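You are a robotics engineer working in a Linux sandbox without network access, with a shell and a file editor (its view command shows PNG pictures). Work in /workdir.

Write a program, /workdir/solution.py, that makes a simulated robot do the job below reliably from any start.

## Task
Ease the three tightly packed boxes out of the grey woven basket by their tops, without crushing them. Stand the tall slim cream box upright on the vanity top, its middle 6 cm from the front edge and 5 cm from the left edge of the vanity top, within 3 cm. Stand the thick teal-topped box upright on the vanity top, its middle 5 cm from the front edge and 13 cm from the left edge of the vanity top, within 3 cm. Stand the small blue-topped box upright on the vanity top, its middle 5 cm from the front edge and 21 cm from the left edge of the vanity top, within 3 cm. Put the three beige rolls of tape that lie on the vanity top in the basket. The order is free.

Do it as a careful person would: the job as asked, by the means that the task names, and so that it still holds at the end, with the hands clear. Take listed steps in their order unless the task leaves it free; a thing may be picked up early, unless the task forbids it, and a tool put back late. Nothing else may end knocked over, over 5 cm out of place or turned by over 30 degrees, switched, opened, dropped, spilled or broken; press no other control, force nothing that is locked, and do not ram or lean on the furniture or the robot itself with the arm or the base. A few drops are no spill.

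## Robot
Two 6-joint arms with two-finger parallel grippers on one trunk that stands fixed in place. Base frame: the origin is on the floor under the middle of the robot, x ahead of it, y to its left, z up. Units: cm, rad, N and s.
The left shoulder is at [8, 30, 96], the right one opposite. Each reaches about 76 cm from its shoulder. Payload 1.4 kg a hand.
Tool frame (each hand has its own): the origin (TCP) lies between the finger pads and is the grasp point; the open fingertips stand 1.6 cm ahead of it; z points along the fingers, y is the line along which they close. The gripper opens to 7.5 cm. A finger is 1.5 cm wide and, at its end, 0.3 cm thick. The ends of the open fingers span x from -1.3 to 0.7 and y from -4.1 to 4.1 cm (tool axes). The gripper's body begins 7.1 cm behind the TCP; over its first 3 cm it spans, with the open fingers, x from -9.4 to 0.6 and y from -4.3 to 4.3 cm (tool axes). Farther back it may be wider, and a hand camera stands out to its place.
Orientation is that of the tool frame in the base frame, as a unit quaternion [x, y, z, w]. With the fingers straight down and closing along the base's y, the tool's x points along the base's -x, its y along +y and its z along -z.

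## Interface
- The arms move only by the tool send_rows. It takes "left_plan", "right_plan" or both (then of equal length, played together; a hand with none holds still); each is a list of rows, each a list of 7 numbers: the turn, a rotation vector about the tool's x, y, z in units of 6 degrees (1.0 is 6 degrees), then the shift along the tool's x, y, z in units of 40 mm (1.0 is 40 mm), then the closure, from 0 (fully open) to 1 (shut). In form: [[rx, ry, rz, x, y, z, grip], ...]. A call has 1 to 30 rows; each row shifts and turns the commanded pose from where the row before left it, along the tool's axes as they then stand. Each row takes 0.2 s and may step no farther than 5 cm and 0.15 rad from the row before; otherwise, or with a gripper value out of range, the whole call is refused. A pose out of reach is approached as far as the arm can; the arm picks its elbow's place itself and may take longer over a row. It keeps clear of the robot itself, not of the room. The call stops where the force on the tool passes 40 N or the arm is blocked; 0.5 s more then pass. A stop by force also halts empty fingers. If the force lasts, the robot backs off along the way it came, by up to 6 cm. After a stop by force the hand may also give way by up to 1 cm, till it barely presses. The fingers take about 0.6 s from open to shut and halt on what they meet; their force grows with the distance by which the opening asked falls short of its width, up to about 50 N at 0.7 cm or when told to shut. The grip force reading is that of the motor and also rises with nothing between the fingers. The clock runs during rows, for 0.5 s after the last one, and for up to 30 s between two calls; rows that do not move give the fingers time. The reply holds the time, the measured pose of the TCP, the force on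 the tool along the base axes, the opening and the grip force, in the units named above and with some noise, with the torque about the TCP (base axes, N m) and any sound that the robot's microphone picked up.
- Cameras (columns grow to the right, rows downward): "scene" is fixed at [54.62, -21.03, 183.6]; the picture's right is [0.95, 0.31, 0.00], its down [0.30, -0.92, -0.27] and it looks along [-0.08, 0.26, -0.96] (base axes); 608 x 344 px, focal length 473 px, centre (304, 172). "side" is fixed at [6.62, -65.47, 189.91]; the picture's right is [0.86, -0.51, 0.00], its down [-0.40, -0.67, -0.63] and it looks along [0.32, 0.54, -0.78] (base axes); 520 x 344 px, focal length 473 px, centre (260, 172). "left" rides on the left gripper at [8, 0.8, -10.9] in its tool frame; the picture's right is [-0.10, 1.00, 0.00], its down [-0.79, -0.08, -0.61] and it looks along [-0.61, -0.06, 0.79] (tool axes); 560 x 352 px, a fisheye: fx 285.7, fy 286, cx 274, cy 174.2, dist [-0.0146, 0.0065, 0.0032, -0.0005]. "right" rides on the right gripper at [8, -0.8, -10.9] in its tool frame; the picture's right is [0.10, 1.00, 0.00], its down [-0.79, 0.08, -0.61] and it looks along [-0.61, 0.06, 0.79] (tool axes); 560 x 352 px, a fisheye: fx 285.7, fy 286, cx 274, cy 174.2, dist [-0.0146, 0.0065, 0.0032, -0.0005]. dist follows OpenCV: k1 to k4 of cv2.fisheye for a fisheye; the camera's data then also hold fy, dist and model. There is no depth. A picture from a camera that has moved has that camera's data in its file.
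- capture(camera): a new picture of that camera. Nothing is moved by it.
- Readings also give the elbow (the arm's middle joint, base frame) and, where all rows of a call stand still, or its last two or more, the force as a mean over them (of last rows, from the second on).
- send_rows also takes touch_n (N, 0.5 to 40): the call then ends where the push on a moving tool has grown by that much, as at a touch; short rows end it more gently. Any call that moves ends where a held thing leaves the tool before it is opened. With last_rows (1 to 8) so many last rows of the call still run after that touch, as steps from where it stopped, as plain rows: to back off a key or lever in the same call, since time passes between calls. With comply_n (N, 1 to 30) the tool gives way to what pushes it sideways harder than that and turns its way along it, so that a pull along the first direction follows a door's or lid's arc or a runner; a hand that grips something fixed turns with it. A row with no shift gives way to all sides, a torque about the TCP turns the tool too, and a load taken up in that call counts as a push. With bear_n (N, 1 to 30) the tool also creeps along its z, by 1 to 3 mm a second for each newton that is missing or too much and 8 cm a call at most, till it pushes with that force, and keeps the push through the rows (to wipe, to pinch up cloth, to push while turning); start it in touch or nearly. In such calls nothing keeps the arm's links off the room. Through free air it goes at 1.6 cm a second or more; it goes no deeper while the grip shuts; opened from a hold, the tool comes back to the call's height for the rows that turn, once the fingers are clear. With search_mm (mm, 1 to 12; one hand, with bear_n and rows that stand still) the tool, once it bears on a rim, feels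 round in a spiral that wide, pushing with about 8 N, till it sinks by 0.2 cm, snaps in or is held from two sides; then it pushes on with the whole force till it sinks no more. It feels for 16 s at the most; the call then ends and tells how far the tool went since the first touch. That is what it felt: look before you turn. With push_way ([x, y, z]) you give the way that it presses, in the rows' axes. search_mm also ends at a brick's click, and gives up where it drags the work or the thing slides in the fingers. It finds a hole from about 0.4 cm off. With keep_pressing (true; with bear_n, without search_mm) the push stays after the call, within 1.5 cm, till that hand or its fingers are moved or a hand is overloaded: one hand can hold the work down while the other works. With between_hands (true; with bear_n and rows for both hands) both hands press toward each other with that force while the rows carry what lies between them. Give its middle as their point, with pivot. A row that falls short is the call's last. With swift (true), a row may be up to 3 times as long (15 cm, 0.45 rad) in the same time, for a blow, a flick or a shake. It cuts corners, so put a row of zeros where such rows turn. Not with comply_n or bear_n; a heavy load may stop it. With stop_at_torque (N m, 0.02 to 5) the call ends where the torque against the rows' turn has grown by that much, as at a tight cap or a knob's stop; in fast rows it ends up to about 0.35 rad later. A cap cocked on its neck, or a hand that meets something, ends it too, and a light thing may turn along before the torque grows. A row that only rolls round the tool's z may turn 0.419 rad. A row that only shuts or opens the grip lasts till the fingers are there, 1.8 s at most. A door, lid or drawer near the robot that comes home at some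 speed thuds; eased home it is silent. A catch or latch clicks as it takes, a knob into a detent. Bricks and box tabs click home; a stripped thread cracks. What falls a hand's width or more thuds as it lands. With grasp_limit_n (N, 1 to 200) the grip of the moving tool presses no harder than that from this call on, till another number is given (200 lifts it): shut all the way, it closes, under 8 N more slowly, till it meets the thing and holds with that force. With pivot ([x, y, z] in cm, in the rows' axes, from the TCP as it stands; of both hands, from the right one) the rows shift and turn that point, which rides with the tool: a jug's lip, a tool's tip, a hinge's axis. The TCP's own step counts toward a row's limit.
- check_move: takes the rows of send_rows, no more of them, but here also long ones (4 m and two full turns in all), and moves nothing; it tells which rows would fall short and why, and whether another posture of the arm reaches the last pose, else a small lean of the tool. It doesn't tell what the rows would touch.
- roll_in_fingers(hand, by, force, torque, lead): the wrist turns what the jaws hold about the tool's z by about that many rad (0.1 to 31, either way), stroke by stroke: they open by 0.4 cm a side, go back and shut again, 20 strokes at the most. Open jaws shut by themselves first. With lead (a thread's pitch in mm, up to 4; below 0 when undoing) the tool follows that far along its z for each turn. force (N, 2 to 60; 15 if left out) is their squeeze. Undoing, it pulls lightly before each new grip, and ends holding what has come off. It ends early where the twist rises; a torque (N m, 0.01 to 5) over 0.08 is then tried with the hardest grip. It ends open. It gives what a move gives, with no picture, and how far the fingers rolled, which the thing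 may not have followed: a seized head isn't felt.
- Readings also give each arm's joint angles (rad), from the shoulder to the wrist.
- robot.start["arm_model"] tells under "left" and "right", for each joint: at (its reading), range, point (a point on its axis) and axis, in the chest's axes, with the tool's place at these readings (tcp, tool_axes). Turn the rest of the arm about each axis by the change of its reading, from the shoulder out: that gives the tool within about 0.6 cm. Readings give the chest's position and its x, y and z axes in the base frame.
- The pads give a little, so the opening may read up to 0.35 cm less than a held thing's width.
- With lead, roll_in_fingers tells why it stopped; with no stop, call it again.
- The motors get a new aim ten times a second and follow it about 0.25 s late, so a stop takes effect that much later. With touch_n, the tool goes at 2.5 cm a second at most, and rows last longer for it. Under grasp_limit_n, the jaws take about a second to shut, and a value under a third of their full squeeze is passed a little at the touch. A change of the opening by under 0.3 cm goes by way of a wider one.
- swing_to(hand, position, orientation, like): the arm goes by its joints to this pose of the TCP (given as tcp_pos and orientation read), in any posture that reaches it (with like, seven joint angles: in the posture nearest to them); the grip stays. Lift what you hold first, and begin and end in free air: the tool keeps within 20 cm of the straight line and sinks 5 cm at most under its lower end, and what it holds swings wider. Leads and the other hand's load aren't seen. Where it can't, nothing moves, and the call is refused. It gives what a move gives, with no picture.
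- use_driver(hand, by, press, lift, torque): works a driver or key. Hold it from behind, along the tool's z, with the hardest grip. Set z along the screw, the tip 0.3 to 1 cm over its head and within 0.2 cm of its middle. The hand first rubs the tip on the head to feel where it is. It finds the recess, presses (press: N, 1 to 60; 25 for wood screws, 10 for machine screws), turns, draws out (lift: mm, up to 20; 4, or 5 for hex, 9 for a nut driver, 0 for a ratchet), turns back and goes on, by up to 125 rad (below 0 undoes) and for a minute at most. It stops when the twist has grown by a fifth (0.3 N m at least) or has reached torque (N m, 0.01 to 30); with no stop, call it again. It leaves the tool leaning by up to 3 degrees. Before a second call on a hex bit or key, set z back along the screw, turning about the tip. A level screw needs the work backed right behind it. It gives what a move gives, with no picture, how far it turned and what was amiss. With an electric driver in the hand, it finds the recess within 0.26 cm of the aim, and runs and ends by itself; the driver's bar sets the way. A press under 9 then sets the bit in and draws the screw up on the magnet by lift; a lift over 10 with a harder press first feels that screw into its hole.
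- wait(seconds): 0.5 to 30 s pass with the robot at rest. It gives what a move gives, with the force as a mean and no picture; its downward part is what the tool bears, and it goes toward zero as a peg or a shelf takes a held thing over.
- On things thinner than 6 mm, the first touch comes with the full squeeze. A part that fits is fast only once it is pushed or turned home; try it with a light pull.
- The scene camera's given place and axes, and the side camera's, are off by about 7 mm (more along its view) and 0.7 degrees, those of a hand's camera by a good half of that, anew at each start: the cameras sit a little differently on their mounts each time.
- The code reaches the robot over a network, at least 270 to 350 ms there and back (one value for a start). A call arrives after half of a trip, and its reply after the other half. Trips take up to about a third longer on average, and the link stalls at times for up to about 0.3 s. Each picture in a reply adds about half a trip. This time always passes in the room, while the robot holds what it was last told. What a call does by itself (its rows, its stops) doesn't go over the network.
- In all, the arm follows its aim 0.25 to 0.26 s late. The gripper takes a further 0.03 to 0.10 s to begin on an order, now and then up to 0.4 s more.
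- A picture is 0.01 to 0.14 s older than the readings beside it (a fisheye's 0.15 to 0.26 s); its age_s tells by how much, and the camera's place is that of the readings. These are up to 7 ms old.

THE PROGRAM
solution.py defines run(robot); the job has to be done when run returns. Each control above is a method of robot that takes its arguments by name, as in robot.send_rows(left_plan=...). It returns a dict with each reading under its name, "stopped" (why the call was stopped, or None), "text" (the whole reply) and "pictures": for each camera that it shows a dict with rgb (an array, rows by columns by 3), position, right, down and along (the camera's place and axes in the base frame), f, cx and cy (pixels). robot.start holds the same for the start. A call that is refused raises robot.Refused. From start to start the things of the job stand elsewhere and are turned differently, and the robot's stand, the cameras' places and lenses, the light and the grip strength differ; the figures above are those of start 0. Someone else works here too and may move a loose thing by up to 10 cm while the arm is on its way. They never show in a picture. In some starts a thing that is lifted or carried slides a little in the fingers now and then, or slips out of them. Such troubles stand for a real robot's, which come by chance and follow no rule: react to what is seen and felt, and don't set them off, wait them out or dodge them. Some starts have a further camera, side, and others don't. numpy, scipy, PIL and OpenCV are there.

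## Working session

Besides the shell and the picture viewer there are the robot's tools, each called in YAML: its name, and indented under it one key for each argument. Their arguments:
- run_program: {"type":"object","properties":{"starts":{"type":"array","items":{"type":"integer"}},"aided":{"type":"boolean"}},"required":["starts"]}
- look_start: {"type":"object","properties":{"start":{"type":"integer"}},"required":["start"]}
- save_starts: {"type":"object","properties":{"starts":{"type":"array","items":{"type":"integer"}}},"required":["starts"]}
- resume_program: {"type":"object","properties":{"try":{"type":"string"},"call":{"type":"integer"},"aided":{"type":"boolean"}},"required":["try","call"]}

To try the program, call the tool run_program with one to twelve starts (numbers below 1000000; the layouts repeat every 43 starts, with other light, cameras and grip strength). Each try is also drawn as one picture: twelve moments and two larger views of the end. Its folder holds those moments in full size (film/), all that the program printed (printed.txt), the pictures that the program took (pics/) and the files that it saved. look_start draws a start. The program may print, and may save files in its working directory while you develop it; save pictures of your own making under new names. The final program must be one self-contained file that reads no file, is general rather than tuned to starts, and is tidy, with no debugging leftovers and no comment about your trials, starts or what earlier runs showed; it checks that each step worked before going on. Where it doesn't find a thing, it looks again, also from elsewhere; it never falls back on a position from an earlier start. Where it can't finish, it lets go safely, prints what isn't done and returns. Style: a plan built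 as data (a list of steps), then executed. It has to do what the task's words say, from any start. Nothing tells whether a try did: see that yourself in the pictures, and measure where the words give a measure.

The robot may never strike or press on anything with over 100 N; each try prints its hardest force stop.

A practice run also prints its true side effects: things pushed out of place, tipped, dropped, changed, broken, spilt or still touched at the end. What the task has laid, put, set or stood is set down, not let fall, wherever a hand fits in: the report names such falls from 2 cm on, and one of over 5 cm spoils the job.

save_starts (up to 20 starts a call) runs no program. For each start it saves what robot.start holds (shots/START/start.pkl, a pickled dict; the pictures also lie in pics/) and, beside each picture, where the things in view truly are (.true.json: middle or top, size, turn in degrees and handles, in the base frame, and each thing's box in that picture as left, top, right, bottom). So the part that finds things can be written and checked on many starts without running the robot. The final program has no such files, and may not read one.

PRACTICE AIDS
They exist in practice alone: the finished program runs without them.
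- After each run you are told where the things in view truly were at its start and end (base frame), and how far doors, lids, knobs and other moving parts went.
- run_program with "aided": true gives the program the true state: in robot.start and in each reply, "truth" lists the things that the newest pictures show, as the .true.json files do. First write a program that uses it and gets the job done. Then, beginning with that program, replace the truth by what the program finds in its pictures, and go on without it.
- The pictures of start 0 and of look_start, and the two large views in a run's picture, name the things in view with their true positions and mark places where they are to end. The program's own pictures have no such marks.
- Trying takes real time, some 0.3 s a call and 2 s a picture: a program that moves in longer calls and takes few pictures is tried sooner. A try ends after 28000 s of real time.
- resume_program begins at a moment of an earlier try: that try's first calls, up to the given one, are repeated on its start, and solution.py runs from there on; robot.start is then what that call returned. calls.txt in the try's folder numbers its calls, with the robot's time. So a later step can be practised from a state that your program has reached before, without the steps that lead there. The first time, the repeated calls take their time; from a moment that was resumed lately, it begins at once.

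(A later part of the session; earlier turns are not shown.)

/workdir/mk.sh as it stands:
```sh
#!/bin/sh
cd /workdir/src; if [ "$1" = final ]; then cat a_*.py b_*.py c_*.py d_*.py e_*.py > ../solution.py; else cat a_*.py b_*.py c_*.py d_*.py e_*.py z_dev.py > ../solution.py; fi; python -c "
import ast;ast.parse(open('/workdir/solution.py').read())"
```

```bash
cd /workdir && ./mk.sh && wc -l solution.py src/*.py && cat src/e_job.py
```

```text
  1769 solution.py
   292 src/a_base.py
   208 src/b_hand.py
   374 src/c_see.py
   176 src/d_find.py
   601 src/e_job.py
   118 src/z_dev.py
  3538 total

# ---------------------------------------------------------------- choosing grasps and places

def heading_of(box):
    return (np.degrees(box.yaw) + 90) % 180 - 90


def box_grasp(box, tilt, ahead, depth):
    return grasp_pose(box, heading_of(box), tilt, ahead, box.top - depth)


def roll_grasp(roll, heading, tilt):
    return grasp_pose(roll, heading, tilt, 0.2, TOP + 0.35)


def plan_place(world, box, goal, wish, yaw):
    """The box at the free place nearest to the wish, well within the goal's tolerance."""
    spots = level_lattice(2.0, 0.1) + [*goal, TOP + box.half[2]]
    spots = spots[np.linalg.norm(spots[:, :2] - goal, axis=1) < 2.0]
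    for spot in spots[np.argsort(np.linalg.norm(spots[:, :2] - wish, axis=1))]:
        target = box.at(spot, about(2, yaw + box.yaw - np.radians(heading_of(box))))
        skin = target.place(target.skin())
        if all(d.min() > 0.5 for kind, d in world.without(box.name).distances(skin) if kind != "top"):
            return target
    raise Trouble(f"the place for the {box.name} is taken")


def plan_rest(hand, world):
    """The held thing at the nearest free place on the vanity top where the hand can put it down."""
    load = hand.load
    upright = load.at([*load.pos[:2], TOP + load.half[2]], about(2, load.yaw))
    shifts = level_lattice(16, 1.0)
    shifts = shifts[upright.pos[0] + shifts[:, 0] > world.front + max(3.0, load.half[0])]
    p, R = carried(hand.pose, load, upright)
    p, R = p + shifts, np.tile(R, (len(shifts), 1, 1))
    usable = hand.reaches(p, R, 0.5) & hand.reaches(p + 3 * UP, R, 0.5)
    usable[usable] = room(hand, world, p[usable] + 1.4 * UP, R[usable], hand.gap + 0.9, hand.held) > 0.9
    if not usable.any():
        raise Trouble(f"there is no place to put the {load.name} down")
    return upright.at(upright.pos + min(shifts[usable], key=np.linalg.norm))


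def plan_box(hand, world, box, target):
    """The tilt, place and depth of a grasp at the box's top that suits both taking it and setting it down, and the slope to it."""
    others, width = world.without(box.name), 2 * box.half[1]
    lift = UP * (world["basket"].top + 3.0 - box.foot if world.in_basket(box) else 2.0)
    best = (-np.inf, None, None)
    for tilt, ahead, depth, slope in itertools.product(range(45, 91, 3), (1.5, 0.5, -0.7, -1.9), (4.0, 3.0, 2.0, 1.1), (42, 62)):
        grasp = box_grasp(box, tilt, ahead, depth)
        place = carried(grasp, box, target)
        taking = stack([backed(grasp, distance, slope) for distance in (0, 2.5, 5.0, 7.5)])
        leaving = stack([backed(place, distance, 45) for distance in (0, 2.5, 5.5)])
        slack = STRETCH - hand.joints(*stack([shifted(grasp, lift)]))[1][0]
        if slack < -0.7 or not hand.reaches(*join([taking, leaving, stack([shifted(place, 3 * UP)])]), 0.5).all():
            continue
        spare = min(room(hand, others, *taking, width + 1.3).min(), room(hand, others, *leaving, width + 0.9).min(),
                    box.distance(grasp[0] + BODY[:, :3] @ grasp[1].T).min() - 0.8)
        score = (3 * min(spare, 0.0) + 0.4 * min(spare, 0.7) + 0.15 * min(slack, 0.8) + 0.08 * min(slack, 2.5)
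                 + 0.15 * depth + 0.12 * min(ahead, 0.5) - 0.003 * tilt - 0.002 * slope)
        best = max(best, (score, spare, ((tilt, ahead, depth), slope)), key=lambda choice: choice[0])
    if best[1] is None or best[1] < -0.9:
        raise Trouble(f"there is no way to grasp the {box.name}")
    return best[2]


def plan_roll(hand, world, roll, tried):
    """How much room the best grasp of the roll has, and its heading and tilt. Grasps like those tried come last."""
    choices = np.array(list(itertools.product(range(-60, 41, 5), range(20, 76, 5)))) * [SIGN[hand.side], 1]
    ways = [stack([backed(roll_grasp(roll, *choice), distance, 65) for choice in choices]) for distance in (0, 2.5, 5.5)]
    usable = np.all([hand.reaches(*way, 0.5) for way in ways], 0)
    if not usable.any():
        return -np.inf, None
    choices = choices[usable]
    spare = np.min([room(hand, world.without(roll.name), p[usable], R[usable], 6.3, low=True) for p, R in ways], 0)
    cost = np.abs(choices - [-10 * SIGN[hand.side], 50]) @ [0.002, 0.006]
    for choice in tried:
        cost += 0.3 * (np.linalg.norm(choices - choice, axis=1) < 12)
    best = np.argmax(np.minimum(spare, 1.0) - cost)
    return spare[best], choices[best]


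def plan_drop(hand, world, held, earlier):
    """The lowest pose in the basket that the hand can get to with the roll, and the pose above it to begin at."""
    basket = world["basket"]
    spots = basket.place(lattice((1.7, 0.85), (2.4, 0.6), (0, 1)))
    R = np.array([aim(heading, tilt) for heading in range(-20, 51, 5) for tilt in range(30, 86, 4)])
    spots, R = np.repeat(spots, len(R), 0), np.tile(R, (len(spots), 1, 1))
    p = spots - R @ held.pos
    near = hand.reaches(p + 4 * UP, R, 0.2)
    spots, p, R = spots[near], p[near], R[near]
    sink = np.minimum(headroom(hand, world, p, R, 5.9, held), basket.pos[2] - TOP - 1.8 - 1.4 * len(earlier))
    p = p - sink[:, None] * UP
    above = p + np.maximum(2.0, basket.half[2] + 2.6 + sink)[:, None] * UP
    slant = np.arccos(np.abs((R @ held.R)[:, 2, 2]).clip(0, 1))
    cost = 1.5 * slant - sink + 0.1 * np.linalg.norm(spots - basket.pos, axis=1)
    for before in earlier:
        cost += 0.2 * np.maximum(0, 4 - np.linalg.norm(spots[:, :2] - before[:2], axis=1))
    cost[~(hand.reaches(p, R, 0.5) & hand.reaches(above, R, 0.5))] = np.inf
    if not np.isfinite(cost).any():
        raise Trouble("the hand cannot get to the basket")
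    best = cost.argmin()
    return (p[best], R[best]), (above[best], R[best])


def release_height(hand, world):
    """How low the hand can bring a roll in the basket."""
    roll = model("roll")
    p, R = roll_grasp(roll, 0, 55)
    try:
        return plan_drop(hand, world, roll.at((roll.pos - p) @ R, R.T), [])[0][0][2]
    except Trouble:
        return np.inf


# ---------------------------------------------------------------- the work

GRIP_FORCE = {"cream": 15, "teal": 17, "blue": 12, "roll": 15}   # N: firm, and far from what dents a box
SEEN = 0.25   # how well a thing's edges must match in the hand's picture for it to count as seen
REST = {"left": (np.array([28.0, 30.0, 100.0]), aim(0, 5)), "right": (np.array([28.0, -40.0, 96.0]), aim(0, 0))}


class Job:
    """The robot and what it knows of the scene."""

    def __init__(self, robot):
        self.robot = robot
        self.hands = {side: Hand(robot, side) for side in SIGN}
        self.hand = self.hands["left"]   # the one at work
        self.cameras = {name: None for name in ("scene", "side") if name in robot.start["pictures"]}
        self.world = None
        self.origin = None    # the held thing as it stood before it was taken
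        self.missing = {}     # things lost from sight, as they were last known
        self.stowed = {}      # where each roll was let go in the basket
        self.tried = {}       # the grasps that each hand has tried on each roll

    # ---- seeing

    def view(self, camera):
        return View(self.robot.capture(camera=camera)["pictures"][camera])

    def fixed_view(self, camera):
        view = self.view(camera)
        view.pose = self.cameras[camera] or view.pose
        for hand in self.hands.values():
            mask_arm(view, hand)
        return view

    def fixed_views(self):
        return [self.fixed_view(camera) for camera in self.cameras]

    def hand_view(self):
        hand = self.hand
        view = self.view(hand.side)
        if not hand.sightings:
            hand.mount = find_mount(view, hand.side)
        mask_hand(view, hand)
        view.pose = camera_pose(hand)
        return view

    def look(self, target=None):
        """Look with the hand's camera. Gives the view; fails if the target should show in it and does not."""
        view, world = self.hand_view(), self.world
        if self.hand.held:
            register_load(self.hand, view, world)
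        scores = register(self.hand, view, list(world), [world.vanity], target)
        if scores.get(target, 1) < SEEN and view.visible(world[target], [*world, world.vanity])[2] > 0.25:
            raise Trouble(f"the {target} is not where it should be")
        return view

    def outlooks(self):
        """Views to find the basket in: the fixed cameras', then the hand's from several places."""
        for camera in self.cameras:
            yield self.fixed_view(camera)
        for y in (20.0, 5.0, -10.0):
            self.hand.move((np.array([34.0, y, 112.0]), aim(0, 30)), speed=3)
            yield self.hand_view()

    def go_to_lookout(self, basket, aside):
        """Take the open hand to where its camera has the basket, the things around it and the front edge in view."""
        heading = 0 if self.hand.side == "left" else 15
        x, y, _ = basket.pos + about(2, np.radians(heading)) @ [-24.5, aside - 3, 0]
        spot = np.array([min(x, 50), y, 105] if self.world is None else [min(x, self.world.front - 11), y, 107])
        poses = [(spot - down * UP, aim(heading, 39 + 3 * down)) for down in range(8)]
        pose = poses[self.hand.reaches(*stack(poses), 1.0).argmax()]
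        if self.world is None:
            self.hand.move(pose, speed=3)
        else:
            self.travel(pose)
        self.hand.open_to(OPEN)

    def take_bearings(self, basket, things):
        """Find out for the first time where the hand truly is. Gives its view."""
        hand = self.hand
        for aside in (0.0, -5.0, -10.0):
            self.go_to_lookout(basket, aside)
            view = self.hand_view()
            first_bearing(hand, view, things)
            scores = register(hand, view, things, doubt=(1.0, 0.04))
            if sum(score > 0.35 for score in scores.values()) > len(things) / 2:
                return view
            hand.error, hand.sightings = np.zeros(6), []
        raise Trouble("the hand's camera does not show the things where the others do")

    def survey(self):
        """Clear the view, find everything, and bring all the cameras in line with one another."""
        for side, hand in self.hands.items():
            hand.move(REST[side], speed=3)
        for view in self.outlooks():
            score, things = seek_basket(view)
            if score > FOUND["box"]:
                break
        else:
            raise Trouble("the packed basket is not to be seen")
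        basket = things[-1]
        for name in ROLLS:
            score, found = seek([view], [model(name)], things, basket.pos, 34)
            if score > FOUND["roll"]:
                things += found
        views = [self.take_bearings(basket, things)]
        for camera in list(self.cameras):
            view = self.fixed_view(camera)
            if bring_in_line(view, things) > 0.3:
                self.cameras[camera] = view.pose
                views.append(view)
            else:
                del self.cameras[camera]
        for aside in (-6.0, -12.0, None):
            score, vanity = seek_vanity(views, things)
            if score > 0.25:
                break
            if aside is None:
                raise Trouble("the edges of the vanity top are not to be seen")
            self.go_to_lookout(basket, aside)
            views.append(self.hand_view())
            register(self.hand, views[-1], things)
        self.world = World(vanity, things)
        self.missing = {name: model(name).at(basket.pos) for name in ROLLS if name not in self.world.things}
        self.update(views)

    def find(self, views, name, near):
        """Search the views for a thing that is not in the model, and put it there. Gives whether it was found."""
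        score, (thing,) = seek(views, [model(name)], self.world, near, 34 if name in ROLLS else 15)
        if score > FOUND[thing.kind]:
            if thing.kind == "box" and self.world.in_basket(thing):
                thing, = best_near(views, [thing.at(thing.pos + BASKET_WALL * UP)], self.world, 0.6, 0.1, [-2, 0, 2])[2]
            thing.doubt = 0.6
            self.world = self.world.including(thing)
        return name in self.world.things

    def find_missing(self, views):
        for last in sorted(self.missing.values(), key=lambda thing: -thing.half[2]):
            if self.find(views, last.name, last.pos):
                del self.missing[last.name]

    def update(self, views):
        """Search the views for what is missing, has moved or has come out of the basket again."""
        self.find_missing(views)
        world = self.world
        gone = [thing for thing in world if is_gone(views, thing, world)]
        if any(thing.kind == "basket" for thing in gone):
            group = sorted(filter(world.in_basket, world), key=lambda thing: -thing.top)
            score, found = seek(views, group, world, group[0].pos, 14)
            if score > FOUND["basket"]:
                world = world.including(*found)
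                gone = [thing for thing in world if thing.kind != "basket" and is_gone(views, thing, world)]
        self.missing.update({thing.name: thing for thing in gone})
        self.world = world.without(*self.missing)
        if gone:
            self.find_missing(views)
        for name, spot in list(self.stowed.items())[-1:]:
            if self.find(views, name, spot):
                del self.stowed[name]
        for view in views:
            if view.fisheye is None:
                refine(view, list(self.world))

    def check_scene(self):
        """Look with a fixed camera whether anything has been moved, and follow it. Gives the names of what has."""
        before = self.world
        for camera in list(self.cameras)[:1]:
            view = self.fixed_view(camera)
            if any(is_gone([view], thing, before) for thing in before):
                self.update([view, *map(self.fixed_view, list(self.cameras)[1:])])
            else:
                refine(view, list(before))
        now = self.world.things
        return [thing.name for thing in before if thing.name not in now or np.linalg.norm(now[thing.name].pos - thing.pos) > 0.8]

    def overview(self):
        """Take the hand out of the way and look at everything with all cameras, again if something is missing."""
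        self.update(self.fixed_views())
        for aside in (0.0, -9.0):
            self.go_to_lookout(self.world.things.get("basket") or self.missing["basket"], aside)
            self.update([self.look(), *self.fixed_views()])
            if not self.missing:
                break

    # ---- handling

    def travel(self, goal, speed=1.6):
        self.hand.move(*route(self.hand, self.world, goal), speed=speed)

    def use(self, side):
        """Let that hand take over, the other one drawing back."""
        if side != self.hand.side:
            self.travel(REST[self.hand.side])
            self.hand = self.hands[side]
        if not self.hand.sightings:
            self.take_bearings(self.world["basket"], list(self.world))

    def close_in(self, name, grasp_of, gap, slope):
        """Go to the grasp, looking on the way and following the thing as it is seen."""
        hand = self.hand
        self.travel(backed(grasp_of(self.world[name]), 7.5, slope))
        hand.open_to(gap)
        for moved in self.check_scene():
            raise Trouble(f"the {moved} has moved")
        for distance in (7.5, 3.0, 0.0):
            for _ in range(4):
                hand.settle(backed(grasp_of(self.world[name]), distance, slope), 0.12 + 0.05 * distance)
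                self.look(name)
                off = backed(grasp_of(self.world[name]), distance, slope)[0] - hand.pose[0]
                if np.linalg.norm(off) < 0.25 + 0.1 * distance:
                    break

    def take(self, name):
        hand, thing = self.hand, self.world[name]
        gap, hand.empty_sag = hand.gap, hand.sag
        hand.shut(GRIP_FORCE[name.split()[0]])
        if abs(hand.gap - 2 * thing.half[1] + 0.15) > 0.55:
            hand.open_to(gap)
            raise Trouble(f"the fingers missed the {name}")
        hand.held, self.origin = hand.in_tool_frame(thing), thing
        hand.held.pos[1] = 0.0
        if self.world.in_basket(thing):
            for other in filter(self.world.in_basket, self.world):
                other.doubt = 0.6
        self.world = self.world.without(name)

    def holds(self):
        return self.hand.held is not None and self.hand.gap > 2 * self.hand.held.half[1] - 0.8

    def check_hold(self):
        if not self.holds():
            raise Trouble(f"the {self.origin.name} slipped out")

    def grasp_depth(self):
        return self.hand.load.top - (self.hand.pose[0] + self.hand.pose[1] @ TIP)[2]

    def lift_out(self):
        """Ease the held box up, nearer too where the arm is short, till its foot is well over the rim. Then draw it back."""
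        hand, basket, depth = self.hand, self.world["basket"], self.grasp_depth()
        axis = np.abs(basket.R[0]).argmax()
        back = -basket.R[:, axis] * np.sign(basket.R[0, axis])
        p, R = hand.pose
        hand.move((p + 1.3 * UP, R), speed=0.8)
        for _ in range(7):
            load, p[2] = hand.load, hand.pose[0][2]
            to_front = (basket.pos - load.pos) @ back + basket.half[axis] - load.half[0]
            rise = min(5.5, basket.top + 4.4 - load.foot)
            give = 3.0 if load.foot > basket.top + 0.5 else max(to_front - BASKET_WALL - 0.6, 0.0)
            spots = [p + up * UP + way * back for up in np.arange(rise, 0.6, -0.2) for way in np.arange(0, give + 0.1, 0.25)]
            spot = next((spot for spot in spots if hand.reaches(*stack([(spot, R)]), 0.2)[0]), None)
            if spot is None or rise < 1.0:
                break
            p = spot
            hand.move((p, R), speed=0.8)
            self.check_hold()
            self.look()
            if self.grasp_depth() < 0.5 * depth:
                raise Trouble(f"the {load.name} has slid down in the fingers")
        if hand.load.foot < basket.top + 2.5:
            raise Trouble(f"the {load.name} does not clear the rim")
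        options = [shifted(hand.pose, back + 0.3 * UP + side * R[:, 1]) for side in (0, -0.8, 0.8)]
        clear = options[np.argmax(room(hand, self.world, *stack(options), hand.gap, hand.held).round(1))]
        hand.move(clear, shifted(clear, (to_front + 2 * load.half[0] + 0.2) * back), speed=1.0)
        self.check_hold()
        self.look()

    def set_down(self, choose_place):
        """Bring the held thing over a place that is still free when it gets there, lower it till it stands, and let go."""
        hand = self.hand
        for _ in range(3):
            target = choose_place()
            self.travel(shifted(carried(hand.pose, hand.load, target), 3.0 * UP), speed=1.2)
            self.check_hold()
            self.look()
            if not self.check_scene():
                break
        self.travel(shifted(carried(hand.pose, hand.load, target), UP), speed=1.2)
        self.check_hold()
        self.look()
        self.lower(carried(hand.pose, hand.load, target))

    def lower(self, place):
        """Go down in small steps, to the place and if need be farther, till the hand is held up. Then let go."""
        hand = self.hand
        for height in np.arange(hand.pose[0][2] - place[0][2] - 0.6, -3.5, -0.4):
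            if hand.move(shifted(place, height * UP), speed=0.4, free=False)[2] < -0.65:
                break
            self.check_hold()
        else:
            raise Trouble(f"the {self.origin.name} met no ground")
        hand.sag = hand.empty_sag
        hand.move(hand.pose, free=False)
        self.look()
        load, hand.held = hand.load, None
        floor = TOP + BASKET_WALL * self.world.in_basket(load)
        self.world = self.world.including(load.at([*load.pos[:2], floor + load.half[2]], about(2, load.yaw)))
        hand.open_to(2 * load.half[1] + 0.9, rows=3)
        self.back_off()

    def back_off(self):
        for slope in (45, 25, 0):
            pose = backed(self.hand.pose, 5.5, slope)
            if self.hand.reaches(*stack([pose]))[0]:
                self.hand.move(pose, speed=1.0)
                break

    def put_down(self):
        """Get rid of what is held without letting it fall: back into its slot if it is still in it, else nearby."""
        hand, load = self.hand, self.hand.load
        if load.kind == "box" and self.world.in_basket(load) and load.foot < self.world["basket"].top + 0.5:
            self.lower(carried(hand.pose, load, self.origin))
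            return
        try:
            self.set_down(lambda: plan_rest(hand, self.world))
        except Trouble:
            if not self.holds() or hand.load.pos[0] < self.world.front + 2:
                raise
            self.lower(shifted(hand.pose, (TOP - hand.load.foot) * UP))

    def recover(self):
        """After a trouble: put down what is still held, get clear, and look at everything anew."""
        hand = self.hand
        if hand.held:
            hand.send([[0.0] * 6 + [hand.closure]] * 2)
        if self.holds():
            self.put_down()
        else:
            if hand.held:
                load, hand.held, hand.sag = hand.load, None, hand.empty_sag
                if load.kind == "roll" and self.world.in_basket(load):
                    self.stowed[load.name] = load.pos
                else:
                    self.missing[load.name] = load
            self.back_off()
        self.overview()

    # ---- the kinds of steps

    def stand_box(self, name, goal, wish, yaw):
        self.use("left")
        self.check_scene()
        box = self.world[name]
        grasp, slope = plan_box(self.hand, self.world, box, plan_place(self.world, box, goal, wish, yaw))
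        self.close_in(name, lambda box: box_grasp(box, *grasp), 2 * box.half[1] + 1.3, slope)
        self.take(name)
        if self.world.in_basket(self.origin):
            self.lift_out()
        self.set_down(lambda: plan_place(self.world, self.origin, goal, wish, yaw))
        self.look(name)

    def choose_roll(self):
        """The hand and the roll to go on with: a low release and a roomy grasp count, an earlier failure against."""
        choices = []
        for side, hand in self.hands.items():
            height = release_height(hand, self.world) - 0.7 * (hand is self.hand)
            for name in set(ROLLS) & set(self.world.things) if np.isfinite(height) else ():
                tried = self.tried.setdefault((side, name), [])
                spare, _ = plan_roll(hand, self.world, self.world[name], tried)
                if spare > -0.8:
                    choices.append((min(spare, 1.5) - 0.6 * height - len(tried), side, name))
        if not choices:
            raise Trouble("there is no roll to be seen that a hand can bring to the basket")
        return max(choices)[1:]

    def stow_roll(self):
        self.check_scene()
        side, name = self.choose_roll()
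        self.use(side)
        hand = self.hand
        spare, grasp = plan_roll(hand, self.world, self.world[name], self.tried[side, name])
        if grasp is None:
            raise Trouble(f"the {name} is out of reach")
        self.tried[side, name].append(grasp)
        self.close_in(name, lambda roll: roll_grasp(roll, *grasp), 6.3 + np.clip(spare - 0.4, 0, 0.8), 65)
        self.take(name)
        hand.move(backed(hand.pose, 4.0, 75), speed=1.0)
        for _ in range(3):
            self.check_hold()
            self.travel(plan_drop(hand, self.world, hand.held, self.stowed.values())[1])
            self.check_hold()
            self.look()
            if not self.check_scene():
                break
        low, above = plan_drop(hand, self.world, hand.held, self.stowed.values())
        self.travel(above, speed=1.0)
        hand.settle(above, 0.2)
        hand.move(low, speed=0.7)
        self.check_hold()
        self.stowed[name], hand.held = hand.load.pos, None
        hand.open_to(5.9, rows=2)
        hand.move(above, speed=1.0)
        self.update(self.fixed_views())
        if name not in self.stowed:
            raise Trouble(f"the {name} did not stay in the basket")


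# ---------------------------------------------------------------- the plan

class Stand(NamedTuple):
    """Stand a box that far from the front and left edges; aside and yaw leave room for the hand."""
    box: str
    front: float
    left: float
    aside: tuple
    yaw: float

    def goal(self, world):
        return np.array([world.front + self.front, world.left - self.left])

    def is_done(self, job):
        box = job.world.things.get(self.box)
        return box is not None and np.linalg.norm(box.pos[:2] - self.goal(job.world)) < 2.4

    def is_ready(self, job):
        return True

    def do(self, job):
        goal = self.goal(job.world)
        job.stand_box(self.box, goal, goal + self.aside, np.radians(self.yaw))

    def __str__(self):
        return f"stand the {self.box} box {self.front} cm from the front edge and {self.left} cm from the left edge"


class Stow(NamedTuple):
    """Put a roll in the basket, to make that many."""
    count: int

    def is_done(self, job):
        return len(job.stowed) >= self.count

    def is_ready(self, job):
        emptied = all(name in job.world.things and not job.world.in_basket(job.world[name]) for name in BOXES)
        return emptied and len(job.stowed) == self.count - 1

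    def do(self, job):
        job.stow_roll()

    def __str__(self):
        return f"put roll {self.count} of {len(ROLLS)} in the basket"


PLAN = [Stand("cream", 6, 5, (-1.1, 0.5), 13),
        Stand("teal", 5, 13, (-0.3, 1.0), 5),
        Stand("blue", 5, 21, (-0.4, 1.2), 0),
        Stow(1), Stow(2), Stow(3)]
TRIES = 6


def recover(job):
    """Get back to a safe and known state, though something may go wrong on the way there too."""
    for _ in range(2):
        try:
            return job.recover()
        except Trouble as trouble:
            print("while recovering:", trouble)
    job.recover()


def execute(job, plan):
    """Do the first step that is still open, again and again, till a last look all round finds none."""
    tries, checked = dict.fromkeys(plan, 0), False
    while True:
        step = next((step for step in plan if tries[step] < TRIES and step.is_ready(job) and not step.is_done(job)), None)
        if step is None and checked:
            return
        checked = step is None
        try:
            if step is None:
                job.overview()
            else:
                tries[step] += 1
                step.do(job)
        except Trouble as trouble:
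            print(f"{step or 'last look'}: {trouble}")
            recover(job)


def run(robot):
    job = Job(robot)
    try:
        job.survey()
        execute(job, PLAN)
    except Trouble as trouble:
        print("giving up:", trouble)
    for step in PLAN:
        if job.world is None or not step.is_done(job):
            print("not done:", step)
```

```bash
cd /workdir && cat src/a_base.py src/b_hand.py
```

```text
"""Unpack three boxes from a basket on a vanity top and put three rolls of tape in it.

The fixed cameras give a model of the scene. Before each close move the working hand's own
camera is matched to that model, which tells where the fingers truly are. The left hand stands
the boxes; the rolls are put in by whichever hand gets lower into the basket.
Lengths are in cm and angles in rad, but for the hand's heading and tilt (degrees).
"""
import copy
import itertools
from typing import NamedTuple

import cv2
import numpy as np
from scipy.spatial.transform import Rotation

TOP = 85.0                    # height of the vanity top
SLAB, NOSE = 3.4, 1.5         # its thickness, and the radius of its rounded front edge
WALL_JOINT = 1.1              # how far the wall's tiles and sealant stand over its left edge
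BASKET = (10.8, 12.8, 8.8)    # outer size
BASKET_WALL = 0.4
ROLL = (5.16, 5.16, 1.6)
ROLL_HOLE = 1.21              # radius
BOXES = {"cream": (8.8, 3.0, 18.2), "teal": (9.0, 5.3, 14.8), "blue": (6.2, 2.4, 9.8)}
ROLLS = ("roll 1", "roll 2", "roll 3")
UP = np.array([0.0, 0.0, 1.0])


class Trouble(Exception):
    """A step did not work out."""


# ---------------------------------------------------------------- geometry

def turn(vector):
    return Rotation.from_rotvec(vector).as_matrix()


def turn_vector(matrix):
    return Rotation.from_matrix(matrix).as_rotvec()


def about(axis, angle):
    """Rotation about a base axis, for one angle or many."""
    return turn(np.multiply.outer(angle, np.eye(3)[axis]))


def nearest_rotation(columns):
    u, _, vt = np.linalg.svd(np.array(columns, float).T)
    return u @ vt


def aim(heading, tilt):
    """Tool orientation with level jaws, the fingers tilted from straight down toward the heading."""
    return about(2, np.radians(heading)) @ about(1, -np.radians(tilt)) @ np.diag([-1.0, 1.0, -1.0])


def patch(a, b, c, d, step):
    """Points on the four-sided face that spans from edge a-b to edge c-d."""
    a, b, c, d = np.array([a, b, c, d], float)
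    m = int(max(np.linalg.norm(b - a), np.linalg.norm(d - c)) / step) + 2
    n = int(max(np.linalg.norm(c - a), np.linalg.norm(d - b)) / step) + 2
    return np.linspace(np.linspace(a, b, m), np.linspace(c, d, m), n).reshape(-1, 3)


def segment(a, b, step):
    """Points on a straight edge, and its direction at each."""
    a, b = np.array([a, b], float)
    length = np.linalg.norm(b - a)
    n = max(2, int(length / step))
    return a + ((np.arange(n) + 0.5) / n)[:, None] * (b - a), np.tile((b - a) / length, (n, 1))


def join(parts):
    return tuple(np.concatenate(column) for column in zip(*parts))


def stack(poses):
    return tuple(np.array(part) for part in zip(*poses))


def box_distance(points, half):
    d = np.abs(points) - half
    return np.sqrt((np.maximum(d, 0) ** 2).sum(-1)) + np.minimum(d.max(-1), 0)


def between(a, b, step=1.0, angle=0.08):
    """Poses on the straight way from pose a to pose b, without a."""
    spin = turn_vector(b[1] @ a[1].T)
    n = int(max(np.linalg.norm(b[0] - a[0]) / step, np.linalg.norm(spin) / angle)) + 1
    s = np.arange(1, n + 1)[:, None] / n
    return a[0] + s * (b[0] - a[0]), turn(s * spin) @ a[1]


def through(poses, step=1.0, angle=0.08):
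    return join([between(a, b, step, angle) for a, b in zip(poses, poses[1:])])


def apart(a, b):
    """How unlike two poses are, a turn counting as the way that it takes the wrist."""
    return np.hypot(np.linalg.norm(a[0] - b[0]), 12 * np.linalg.norm(a[1] - b[1]))


def shifted(pose, by):
    return pose[0] + by, pose[1]


class Thing:
    """A box, a roll or the basket: its size, its pose and how well that is known."""

    def __init__(self, name, kind, size, pos, yaw=0.0):
        self.name, self.kind = name, kind
        self.half = np.array(size, float) / 2
        self.pos, self.R = np.array(pos, float), about(2, yaw)
        self.doubt = 0.4

    @property
    def yaw(self):
        return np.arctan2(self.R[1, 0], self.R[0, 0])

    @property
    def top(self):
        return self.pos[2] + np.abs(self.R[2]) @ self.half

    @property
    def foot(self):
        return 2 * self.pos[2] - self.top

    def at(self, pos, R=None):
        other = Thing(self.name, self.kind, 2 * self.half, pos)
        other.R = self.R if R is None else R
        return other

    def place(self, points):
        return points @ self.R.T + self.pos

    def local(self, points):
        return (points - self.pos) @ self.R

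    def distance(self, points):
        q = self.local(points)
        if self.kind == "roll":
            return box_distance(np.stack([np.hypot(q[..., 0], q[..., 1]), q[..., 2]], -1), self.half[1:])
        outside = box_distance(q, self.half)
        if self.kind == "box":
            return outside
        hollow = self.half + [-BASKET_WALL, -BASKET_WALL, 20]
        return np.maximum(outside, -box_distance(q - (20 + BASKET_WALL) * UP, hollow))

    def skin(self):
        """Points on its sides, in its own frame."""
        n = 20 if self.kind == "roll" else 4
        a = (np.arange(n + 1) + 0.5) * 2 * np.pi / n
        ring = np.c_[np.cos(a), np.sin(a), np.ones(n + 1)] * self.half
        if self.kind != "roll":
            ring[:, :2] *= np.sqrt(2)
        flip = np.array([1, 1, -1])
        return np.concatenate([patch(p, q, p * flip, q * flip, 1.5) for p, q in zip(ring, ring[1:])])


def vanity_at(front, left):
    return Thing("vanity", "vanity", (50, 100, SLAB), (front + 25, left - 50, TOP - SLAB / 2))


class World:
    """The vanity top, and the things on it by name."""

    def __init__(self, vanity, things):
        self.vanity = vanity
        self.things = {thing.name: thing for thing in things}

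    @property
    def front(self):
        return self.vanity.pos[0] - self.vanity.half[0]

    @property
    def left(self):
        return self.vanity.pos[1] + self.vanity.half[1]

    def __getitem__(self, name):
        if name not in self.things:
            raise Trouble(f"the {name} is not to be seen")
        return self.things[name]

    def __iter__(self):
        return iter(self.things.values())

    def without(self, *names):
        return World(self.vanity, [thing for thing in self if thing.name not in names])

    def including(self, *things):
        return World(self.vanity, [*self, *things])

    def in_basket(self, thing):
        basket = self.things.get("basket")
        return basket is not None and bool((np.abs(basket.local(thing.pos)[:2]) < basket.half[:2] - 0.5).all())

    def distances(self, points):
        """For the fixed parts and each thing: its kind and its distance from the points."""
        q = points - [self.front, self.left, TOP]
        yield "top", box_distance(q - [50, 0, -50], np.array([50, 200, 50]))
        yield "wall", np.minimum(box_distance(q - [48, 49.2, -27.2], np.full(3, 50)),
                                 box_distance(q - [53, 50.3, 0], np.array([50, 50, 45])))
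        oval = np.hypot((q[..., 0] - 26.5) / 23.5, (q[..., 1] + 49.7) / 26.7)
        yield "basin", np.hypot(np.maximum((oval - 1) * 25 + 1.8, 0), np.maximum(q[..., 2], 0)) - 1.9
        for thing in self:
            packed = thing.kind == "box" and self.in_basket(thing)
            yield "packed" if packed else thing.kind, thing.distance(points)


# ---------------------------------------------------------------- the arm's build

SIGN = {"left": 1, "right": -1}
JOINTS = [0, 1, 3, 4, 5, 6]   # the readings that belong to real joints
UPPER_ARM, FOREARM, FOREARM_BEND = 26.4, np.hypot(24.5, 6.0), np.arctan2(6.0, 24.5)
WRIST_LINK, WRIST_TO_TCP = 7.4, np.array([4.4, 0.0, 16.63])
WRIST_AXES = np.array([[0, 0, 1.0], [0, 1, 0], [-1, 0, 0]])
LIMITS = np.array([[-2.58, 3.01], [-1.53, 2.05], [0.04, 3.05], [-1.53, 1.53], [0.04, 3.10], [-2.05, 2.05]])
STRETCH = 51.2                # from shoulder to wrist, with the elbow still a little bent
TIP = np.array([0.72, 0.0, 1.6])   # the fingertips' lower corner in the tool frame
OPEN = 7.5


def shoulder(side):
    return np.array([6.0, 30.0 * SIGN[side], 96.0])


def inverse(side, p, R):
    """Joint angles for many tool poses, and how far each stretches the arm."""
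    sign = SIGN[side]
    wrist = p - R @ WRIST_TO_TCP - shoulder(side)
    swing = np.arctan2(wrist[:, 1], wrist[:, 0])
    local = about(2, -swing) @ R
    yaw = np.arcsin(np.clip(local[:, 1, 2], -1, 1))
    pitch = np.arctan2(-local[:, 2, 2], local[:, 0, 2])
    r = np.hypot(wrist[:, 0], wrist[:, 1]) - 2 - WRIST_LINK * np.cos(pitch)
    h = wrist[:, 2] + WRIST_LINK * np.sin(pitch)
    stretch = np.hypot(r, h)
    bend = np.arccos(np.clip((stretch ** 2 - UPPER_ARM ** 2 - FOREARM ** 2) / (2 * UPPER_ARM * FOREARM), -1, 0.993))
    lean = np.arctan2(r, h) - np.arctan2(FOREARM * np.sin(bend), UPPER_ARM + FOREARM * np.cos(bend))
    elbow = bend + FOREARM_BEND
    rest = (about(1, pitch) @ about(2, yaw) @ WRIST_AXES).transpose(0, 2, 1) @ local
    roll = np.arctan2(rest[:, 1, 0], rest[:, 0, 0])
    q = [-sign * swing, lean, elbow, pitch - lean - elbow + np.pi / 2, np.pi / 2 + sign * yaw, -sign * roll]
    return np.stack(q, 1), stretch


def forward(side, q):
    """Tool poses for many sets of joint angles."""
    sign = SIGN[side]
    fore = q[:, 1] + q[:, 2] - FOREARM_BEND
    pitch = q[:, 1] + q[:, 2] + q[:, 3] - np.pi / 2
    r = 2 + UPPER_ARM * np.sin(q[:, 1]) + FOREARM * np.sin(fore) + WRIST_LINK * np.cos(pitch)
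    h = UPPER_ARM * np.cos(q[:, 1]) + FOREARM * np.cos(fore) - WRIST_LINK * np.sin(pitch)
    swing = -sign * q[:, 0]
    R = (about(2, swing) @ about(1, pitch) @ about(2, sign * (q[:, 4] - np.pi / 2))
         @ WRIST_AXES @ about(2, -sign * q[:, 5]))
    return shoulder(side) + np.c_[r * np.cos(swing), r * np.sin(swing), h] + R @ WRIST_TO_TCP, R


def mirrored(points, side):
    """Points of the left hand, as that hand has them."""
    return points * np.array([1, SIGN[side], 1])


def finger_points():
    """One finger's surface, its pad at y = 0. Sections: z, upper x, thickness below and above."""
    sections = [(1.6, -0.75, 0.3, 0.3), (-1.45, -3.3, 0.62, 0.45), (-5.2, -8.4, 2.3, 2.0), (-6.6, -9.4, 2.3, 2.3)]
    rings = [[(0.72, 0, z), (0.72, low, z), (x, high, z), (x, 0, z)] for z, x, low, high in sections]
    faces = [patch(a[i], a[i - 1], b[i], b[i - 1], 1.3) for a, b in zip(rings, rings[1:]) for i in range(4)]
    return np.unique(np.concatenate(faces).round(2), axis=0)


def body_balls():
    """The gripper's body, motor, wrist and camera as balls: x, y, z and radius."""
    faces = [patch((0.65, -4.3, -7.1), (0.65, 4.3, -7.1), (0.65, -4.3, -10), (0.65, 4.3, -10), 1.5),
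             patch((0.65, -4.3, -7.1), (0.65, 4.3, -7.1), (-9.4, -4.3, -7.1), (-9.4, 4.3, -7.1), 2.2)]
    faces += [patch((0.65, y, -7.1), (-9.4, y, -7.1), (0.65, y, -10), (-9.4, y, -10), 1.7) for y in (-4.3, 4.3)]
    plate = np.concatenate(faces)
    return np.concatenate([np.c_[plate, np.zeros(len(plate))],
                           [[-4.4, 0, z, 3.4] for z in (-12, -14.5, -17, -20)],
                           [[x, 0.4, -12.5, 1.0] for x in np.arange(-1, 8, 1.2)],
                           [[8.7, 0.8, -11.9, 1.7]]])


FINGER, BODY = finger_points(), body_balls()


def hand_balls(side, gap):
    finger = FINGER + [0, gap / 2, 0]
    fingers = np.r_[finger, finger * [1, -1, 1]]
    return np.r_[np.c_[fingers, np.zeros(len(fingers))], BODY * [1, SIGN[side], 1, 1]]


# ---------------------------------------------------------------- moving a hand

PLAY = np.radians([0.21, 0.76, 0.47, 0.36, 0.36, 0.27])   # how far friction holds each joint back


class Hand:
    """Moves one hand along true poses, making up for friction and for the readings' error."""

    def __init__(self, robot, side):
        self.robot, self.side = robot, side
        self.error = np.zeros(6)   # true pose less read pose: shift and turn
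        self.sightings = []        # poses at which the camera has told the error, and that error
        self.mount = None          # the camera's true pose in the tool frame
        self.sag = np.zeros(6)     # what the joints trail by, whichever way they go
        self.empty_sag = self.sag  # the same before it took up its load
        self.closure = 0.0
        self.held = None           # the thing in the fingers, in the tool frame
        self.read(robot.start)
        self.command = self.reading

    def read(self, reply):
        self.reading = (np.array(reply[self.side + "_tcp_pos"], float),
                        Rotation.from_quat(reply[self.side + "_orientation"]).as_matrix())
        self.gap = reply[self.side + "_finger_gap"]
        self.elbow = np.array(reply[self.side + "_elbow"], float)

    @property
    def pose(self):
        return self.reading[0] + self.error[:3], turn(self.error[3:]) @ self.reading[1]

    def in_tool_frame(self, thing):
        p, R = self.pose
        return thing.at((thing.pos - p) @ R, R.T @ thing.R)

    @property
    def load(self):
        """The held thing, in the room."""
        p, R = self.pose
        return self.held.at(p + R @ self.held.pos, R @ self.held.R)

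    def usual_error(self, pose):
        """The error to expect at a pose, from that seen at like poses."""
        if not self.sightings:
            return self.error
        weights = [(1 + (apart(pose, seen) / 6) ** 2) ** -2 for seen, _ in self.sightings]
        return np.average([error for _, error in self.sightings], 0, weights)

    def joints(self, p, R):
        return inverse(self.side, p - self.error[:3], turn(-self.error[3:]) @ R)

    def reaches(self, p, R, spare=0.0):
        q, stretch = self.joints(p, R)
        room = 0.03 + 0.08 * spare
        return (stretch < STRETCH - spare) & (q > LIMITS[:, 0] + room).all(1) & (q < LIMITS[:, 1] - room).all(1)

    def send(self, rows, **options):
        for i in range(0, len(rows), 30):
            try:
                reply = self.robot.send_rows(**{self.side + "_plan": rows[i:i + 30]}, **options)
            except self.robot.Refused as refusal:
                raise Trouble(f"a move was refused: {refusal}")
            self.read(reply)
            if reply["stopped"]:
                self.command = self.reading
                raise Trouble(f"a move was stopped: {reply['stopped']}")

    def move(self, *poses, speed=2.0, free=True):
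        """Go through the poses at speed cm a row, through free air unless told otherwise. Gives what is left of the way."""
        start, before = self.pose, self.error
        if self.sightings and min(apart(poses[-1], start), apart(poses[-1], self.sightings[-1][0])) > 8:
            self.error = self.usual_error(poses[-1])
        p, R = join([stack([start]), through([start, *poses], speed, 0.03 * min(speed + 0.6, 3))])
        errors = np.linspace(before, self.error, len(p))
        q, stretch = inverse(self.side, p - errors[:, :3], turn(-errors[:, 3:]) @ R)
        if stretch[1:].max() > STRETCH + 1.0 or (q[1:] < LIMITS[:, 0] - 0.02).any() or (q[1:] > LIMITS[:, 1] + 0.02).any():
            self.error = before
            raise Trouble("the way leads out of reach")
        way = np.clip(np.diff(q, axis=0) / np.radians(0.06), -1, 1)
        commands = [self.command, *zip(*forward(self.side, q[1:] + PLAY * way + self.sag))]
        commands = [self.command, *zip(*through(commands, 4.5, 0.14))]
        self.command = commands[-1]
        self.send([[*map(float, turn_vector(a[1].T @ b[1]) / np.radians(6)),
                    *map(float, a[1].T @ (b[0] - a[0]) / 4), self.closure] for a, b in zip(commands, commands[1:])])
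        left = poses[-1][0] - self.pose[0]
        if free and np.linalg.norm(left / [1.3, 1.3, 3.0]) > 1:
            self.move(shifted(self.pose, -left / np.linalg.norm(left)), free=False)
            raise Trouble("the hand was held back")
        if free:
            short = q[-1] - self.joints(*stack([self.pose]))[0][0]
            self.sag = np.clip(self.sag + 0.3 * short, -0.03, 0.03)
        return left

    def settle(self, pose, within=0.15, speed=1.0):
        """Go to the pose and correct what is left."""
        for _ in range(4):
            left = np.linalg.norm(pose[0] - self.pose[0])
            if left < within and np.linalg.norm(turn_vector(pose[1] @ self.pose[1].T)) < 0.015:
                break
            self.move(pose, speed=speed)
        return np.linalg.norm(pose[0] - self.pose[0])

    def open_to(self, gap, rows=1):
        closure = float(np.clip(1 - gap / OPEN, 0, 1))
        steps = np.linspace(1 - self.gap / OPEN, closure, rows + 1)[1:].clip(0, 1)
        self.closure = closure
        self.send([[0.0] * 6 + [float(c)] for c in (*steps, closure)])

    def shut(self, force):
        self.closure = 1.0
        self.send([[0.0] * 6 + [1.0]] * 4, grasp_limit_n=force)


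# ---------------------------------------------------------------- planning

MARGIN = {"box": 0.7, "packed": 0.3, "basket": 0.3, "roll": 0.3, "wall": 0.5, "basin": 0.2, "top": 0.1}
DIP = 2.0   # how far a travelling hand may sink under its way


def loaded_balls(hand, gap, held):
    skin = np.zeros((0, 3)) if held is None else held.place(held.skin())
    return np.r_[hand_balls(hand.side, gap), np.c_[skin, np.zeros(len(skin))]]


def room(hand, world, p, R, gap, held=None, low=False):
    """For each pose, the least distance of the hand and its load from anything, beyond the margin.

    With low, the fingertips are meant to come close to the vanity top.
    """
    balls = loaded_balls(hand, gap, held)
    least = np.empty(len(p))
    for i in range(0, len(p), 64):
        points = p[i:i + 64, None] + balls[:, :3] @ R[i:i + 64].transpose(0, 2, 1)
        least[i:i + 64] = np.min([((d - balls[:, 3]).min(1) - MARGIN[kind]) * (6 if low and kind == "top" else 1)
                                  for kind, d in world.distances(points)], 0)
    return least


def headroom(hand, world, p, R, gap, held):
    """For each pose, how far below it the hand and its load can get when they come straight down."""
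    balls = loaded_balls(hand, gap, held)
    balls = balls[balls[:, 0] > -4.5]
    cell, corner = 0.15, np.array([world.front - 25, world.left - 60])
    floor = np.dstack([np.moveaxis(np.indices((450, 450)), 0, -1) * cell + corner, np.zeros((450, 450))])
    sink = np.full(len(p), np.inf)
    for radius in np.unique(balls[:, 3]):
        heights = np.where(floor[..., 0] > world.front - 1 - radius, TOP + 1.0, 0.0)
        heights[floor[..., 1] > world.left - 2 - radius] = 200
        for thing in world:
            margin = MARGIN[thing.kind] + 0.25
            over = thing.distance(floor + thing.pos[2] * UP) < margin + radius
            heights[over] = np.maximum(heights[over], thing.top + margin)
        points = p[:, None] + balls[balls[:, 3] == radius, :3] @ R.transpose(0, 2, 1)
        i, j = np.moveaxis(np.rint((points[..., :2] - corner) / cell).astype(int).clip(0, 449), -1, 0)
        sink = np.minimum(sink, (points[..., 2] - radius - heights[i, j]).min(1))
    return sink


def route(hand, world, goal):
    """The shortest of a set of ways to the goal that keeps well clear of everything, most of all of what is below."""
    start, gap, held = hand.pose, hand.gap, hand.held
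    ends = room(hand, world, *stack([start, goal]), gap, held)
    slack = np.clip(STRETCH - hand.joints(*stack([start, goal]))[1].max() - 0.1, -0.6, 0.0)

    def merit(a, b):
        """Zero for a straight leg with all the room that is wanted, less for a tighter one."""
        p, R = between(a, b, 1.1, 0.1)
        if not hand.reaches(p, R, slack).all():
            return -np.inf
        far = np.linalg.norm(p[:, None] - [start[0], goal[0]], axis=2)
        wanted = (ends + 0.15 * far).min(1).clip(None, 1.5)
        free = room(hand, world, p, R, gap, held)
        if (free < np.minimum(wanted, 0) - 0.2).any():
            return -np.inf
        dipped = p - np.clip(0.7 * far.min(1, keepdims=True) - 0.5, 0, DIP) * UP
        return min(0.0, (np.minimum(free, room(hand, world, dipped, R, gap, held)) - wanted).min())

    asides = [np.array([-back, 0.0, up]) for back in (0, 2, 4.5, 9, 15) for up in (0, 2, 4.5, 9, 15)]
    outs, ins = ([(merit(end, shifted(end, aside)), shifted(end, aside)) for aside in asides] for end in (start, goal))
    ways = [(min(first, last), [start, a, b, goal]) for (first, a), (last, b) in itertools.product(outs, ins)]
    ways.sort(key=lambda entry: sum(np.linalg.norm(b[0] - a[0]) for a, b in zip(entry[1], entry[1][1:])))
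    best, way = -np.inf, None
    for bound, poses in ways:
        if bound > best + 0.15 and (found := min(bound, merit(*poses[1:3]))) > best + 0.15:
            best, way = found, poses
    if way is None:
        raise Trouble("there is no free way")
    return [b for a, b in zip(way, way[1:]) if apart(a, b) > 1e-6] or [goal]


def grasp_pose(thing, heading, tilt, ahead, height):
    """The pose whose fingertip corner lies that far ahead of the thing's middle, at that height."""
    R = aim(heading, tilt)
    tip = thing.pos + about(2, np.radians(heading)) @ [ahead, 0, 0]
    return np.array([tip[0], tip[1], height]) - R @ TIP, R


def carried(pose, thing, target):
    """Where the hand must go from this pose to bring the thing it holds to the target's pose."""
    spin = target.R @ thing.R.T
    return target.pos + spin @ (pose[0] - thing.pos), spin @ pose[1]


def backed(pose, distance, slope):
    """The pose drawn back toward the wrist, on a line that climbs at slope degrees."""
    level = pose[1][:, 2] - pose[1][:, 0]
    level = level * [1, 1, 0] / np.hypot(level[0], level[1])
    return shifted(pose, distance * (UP * np.sin(np.radians(slope)) - level * np.cos(np.radians(slope))))
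```

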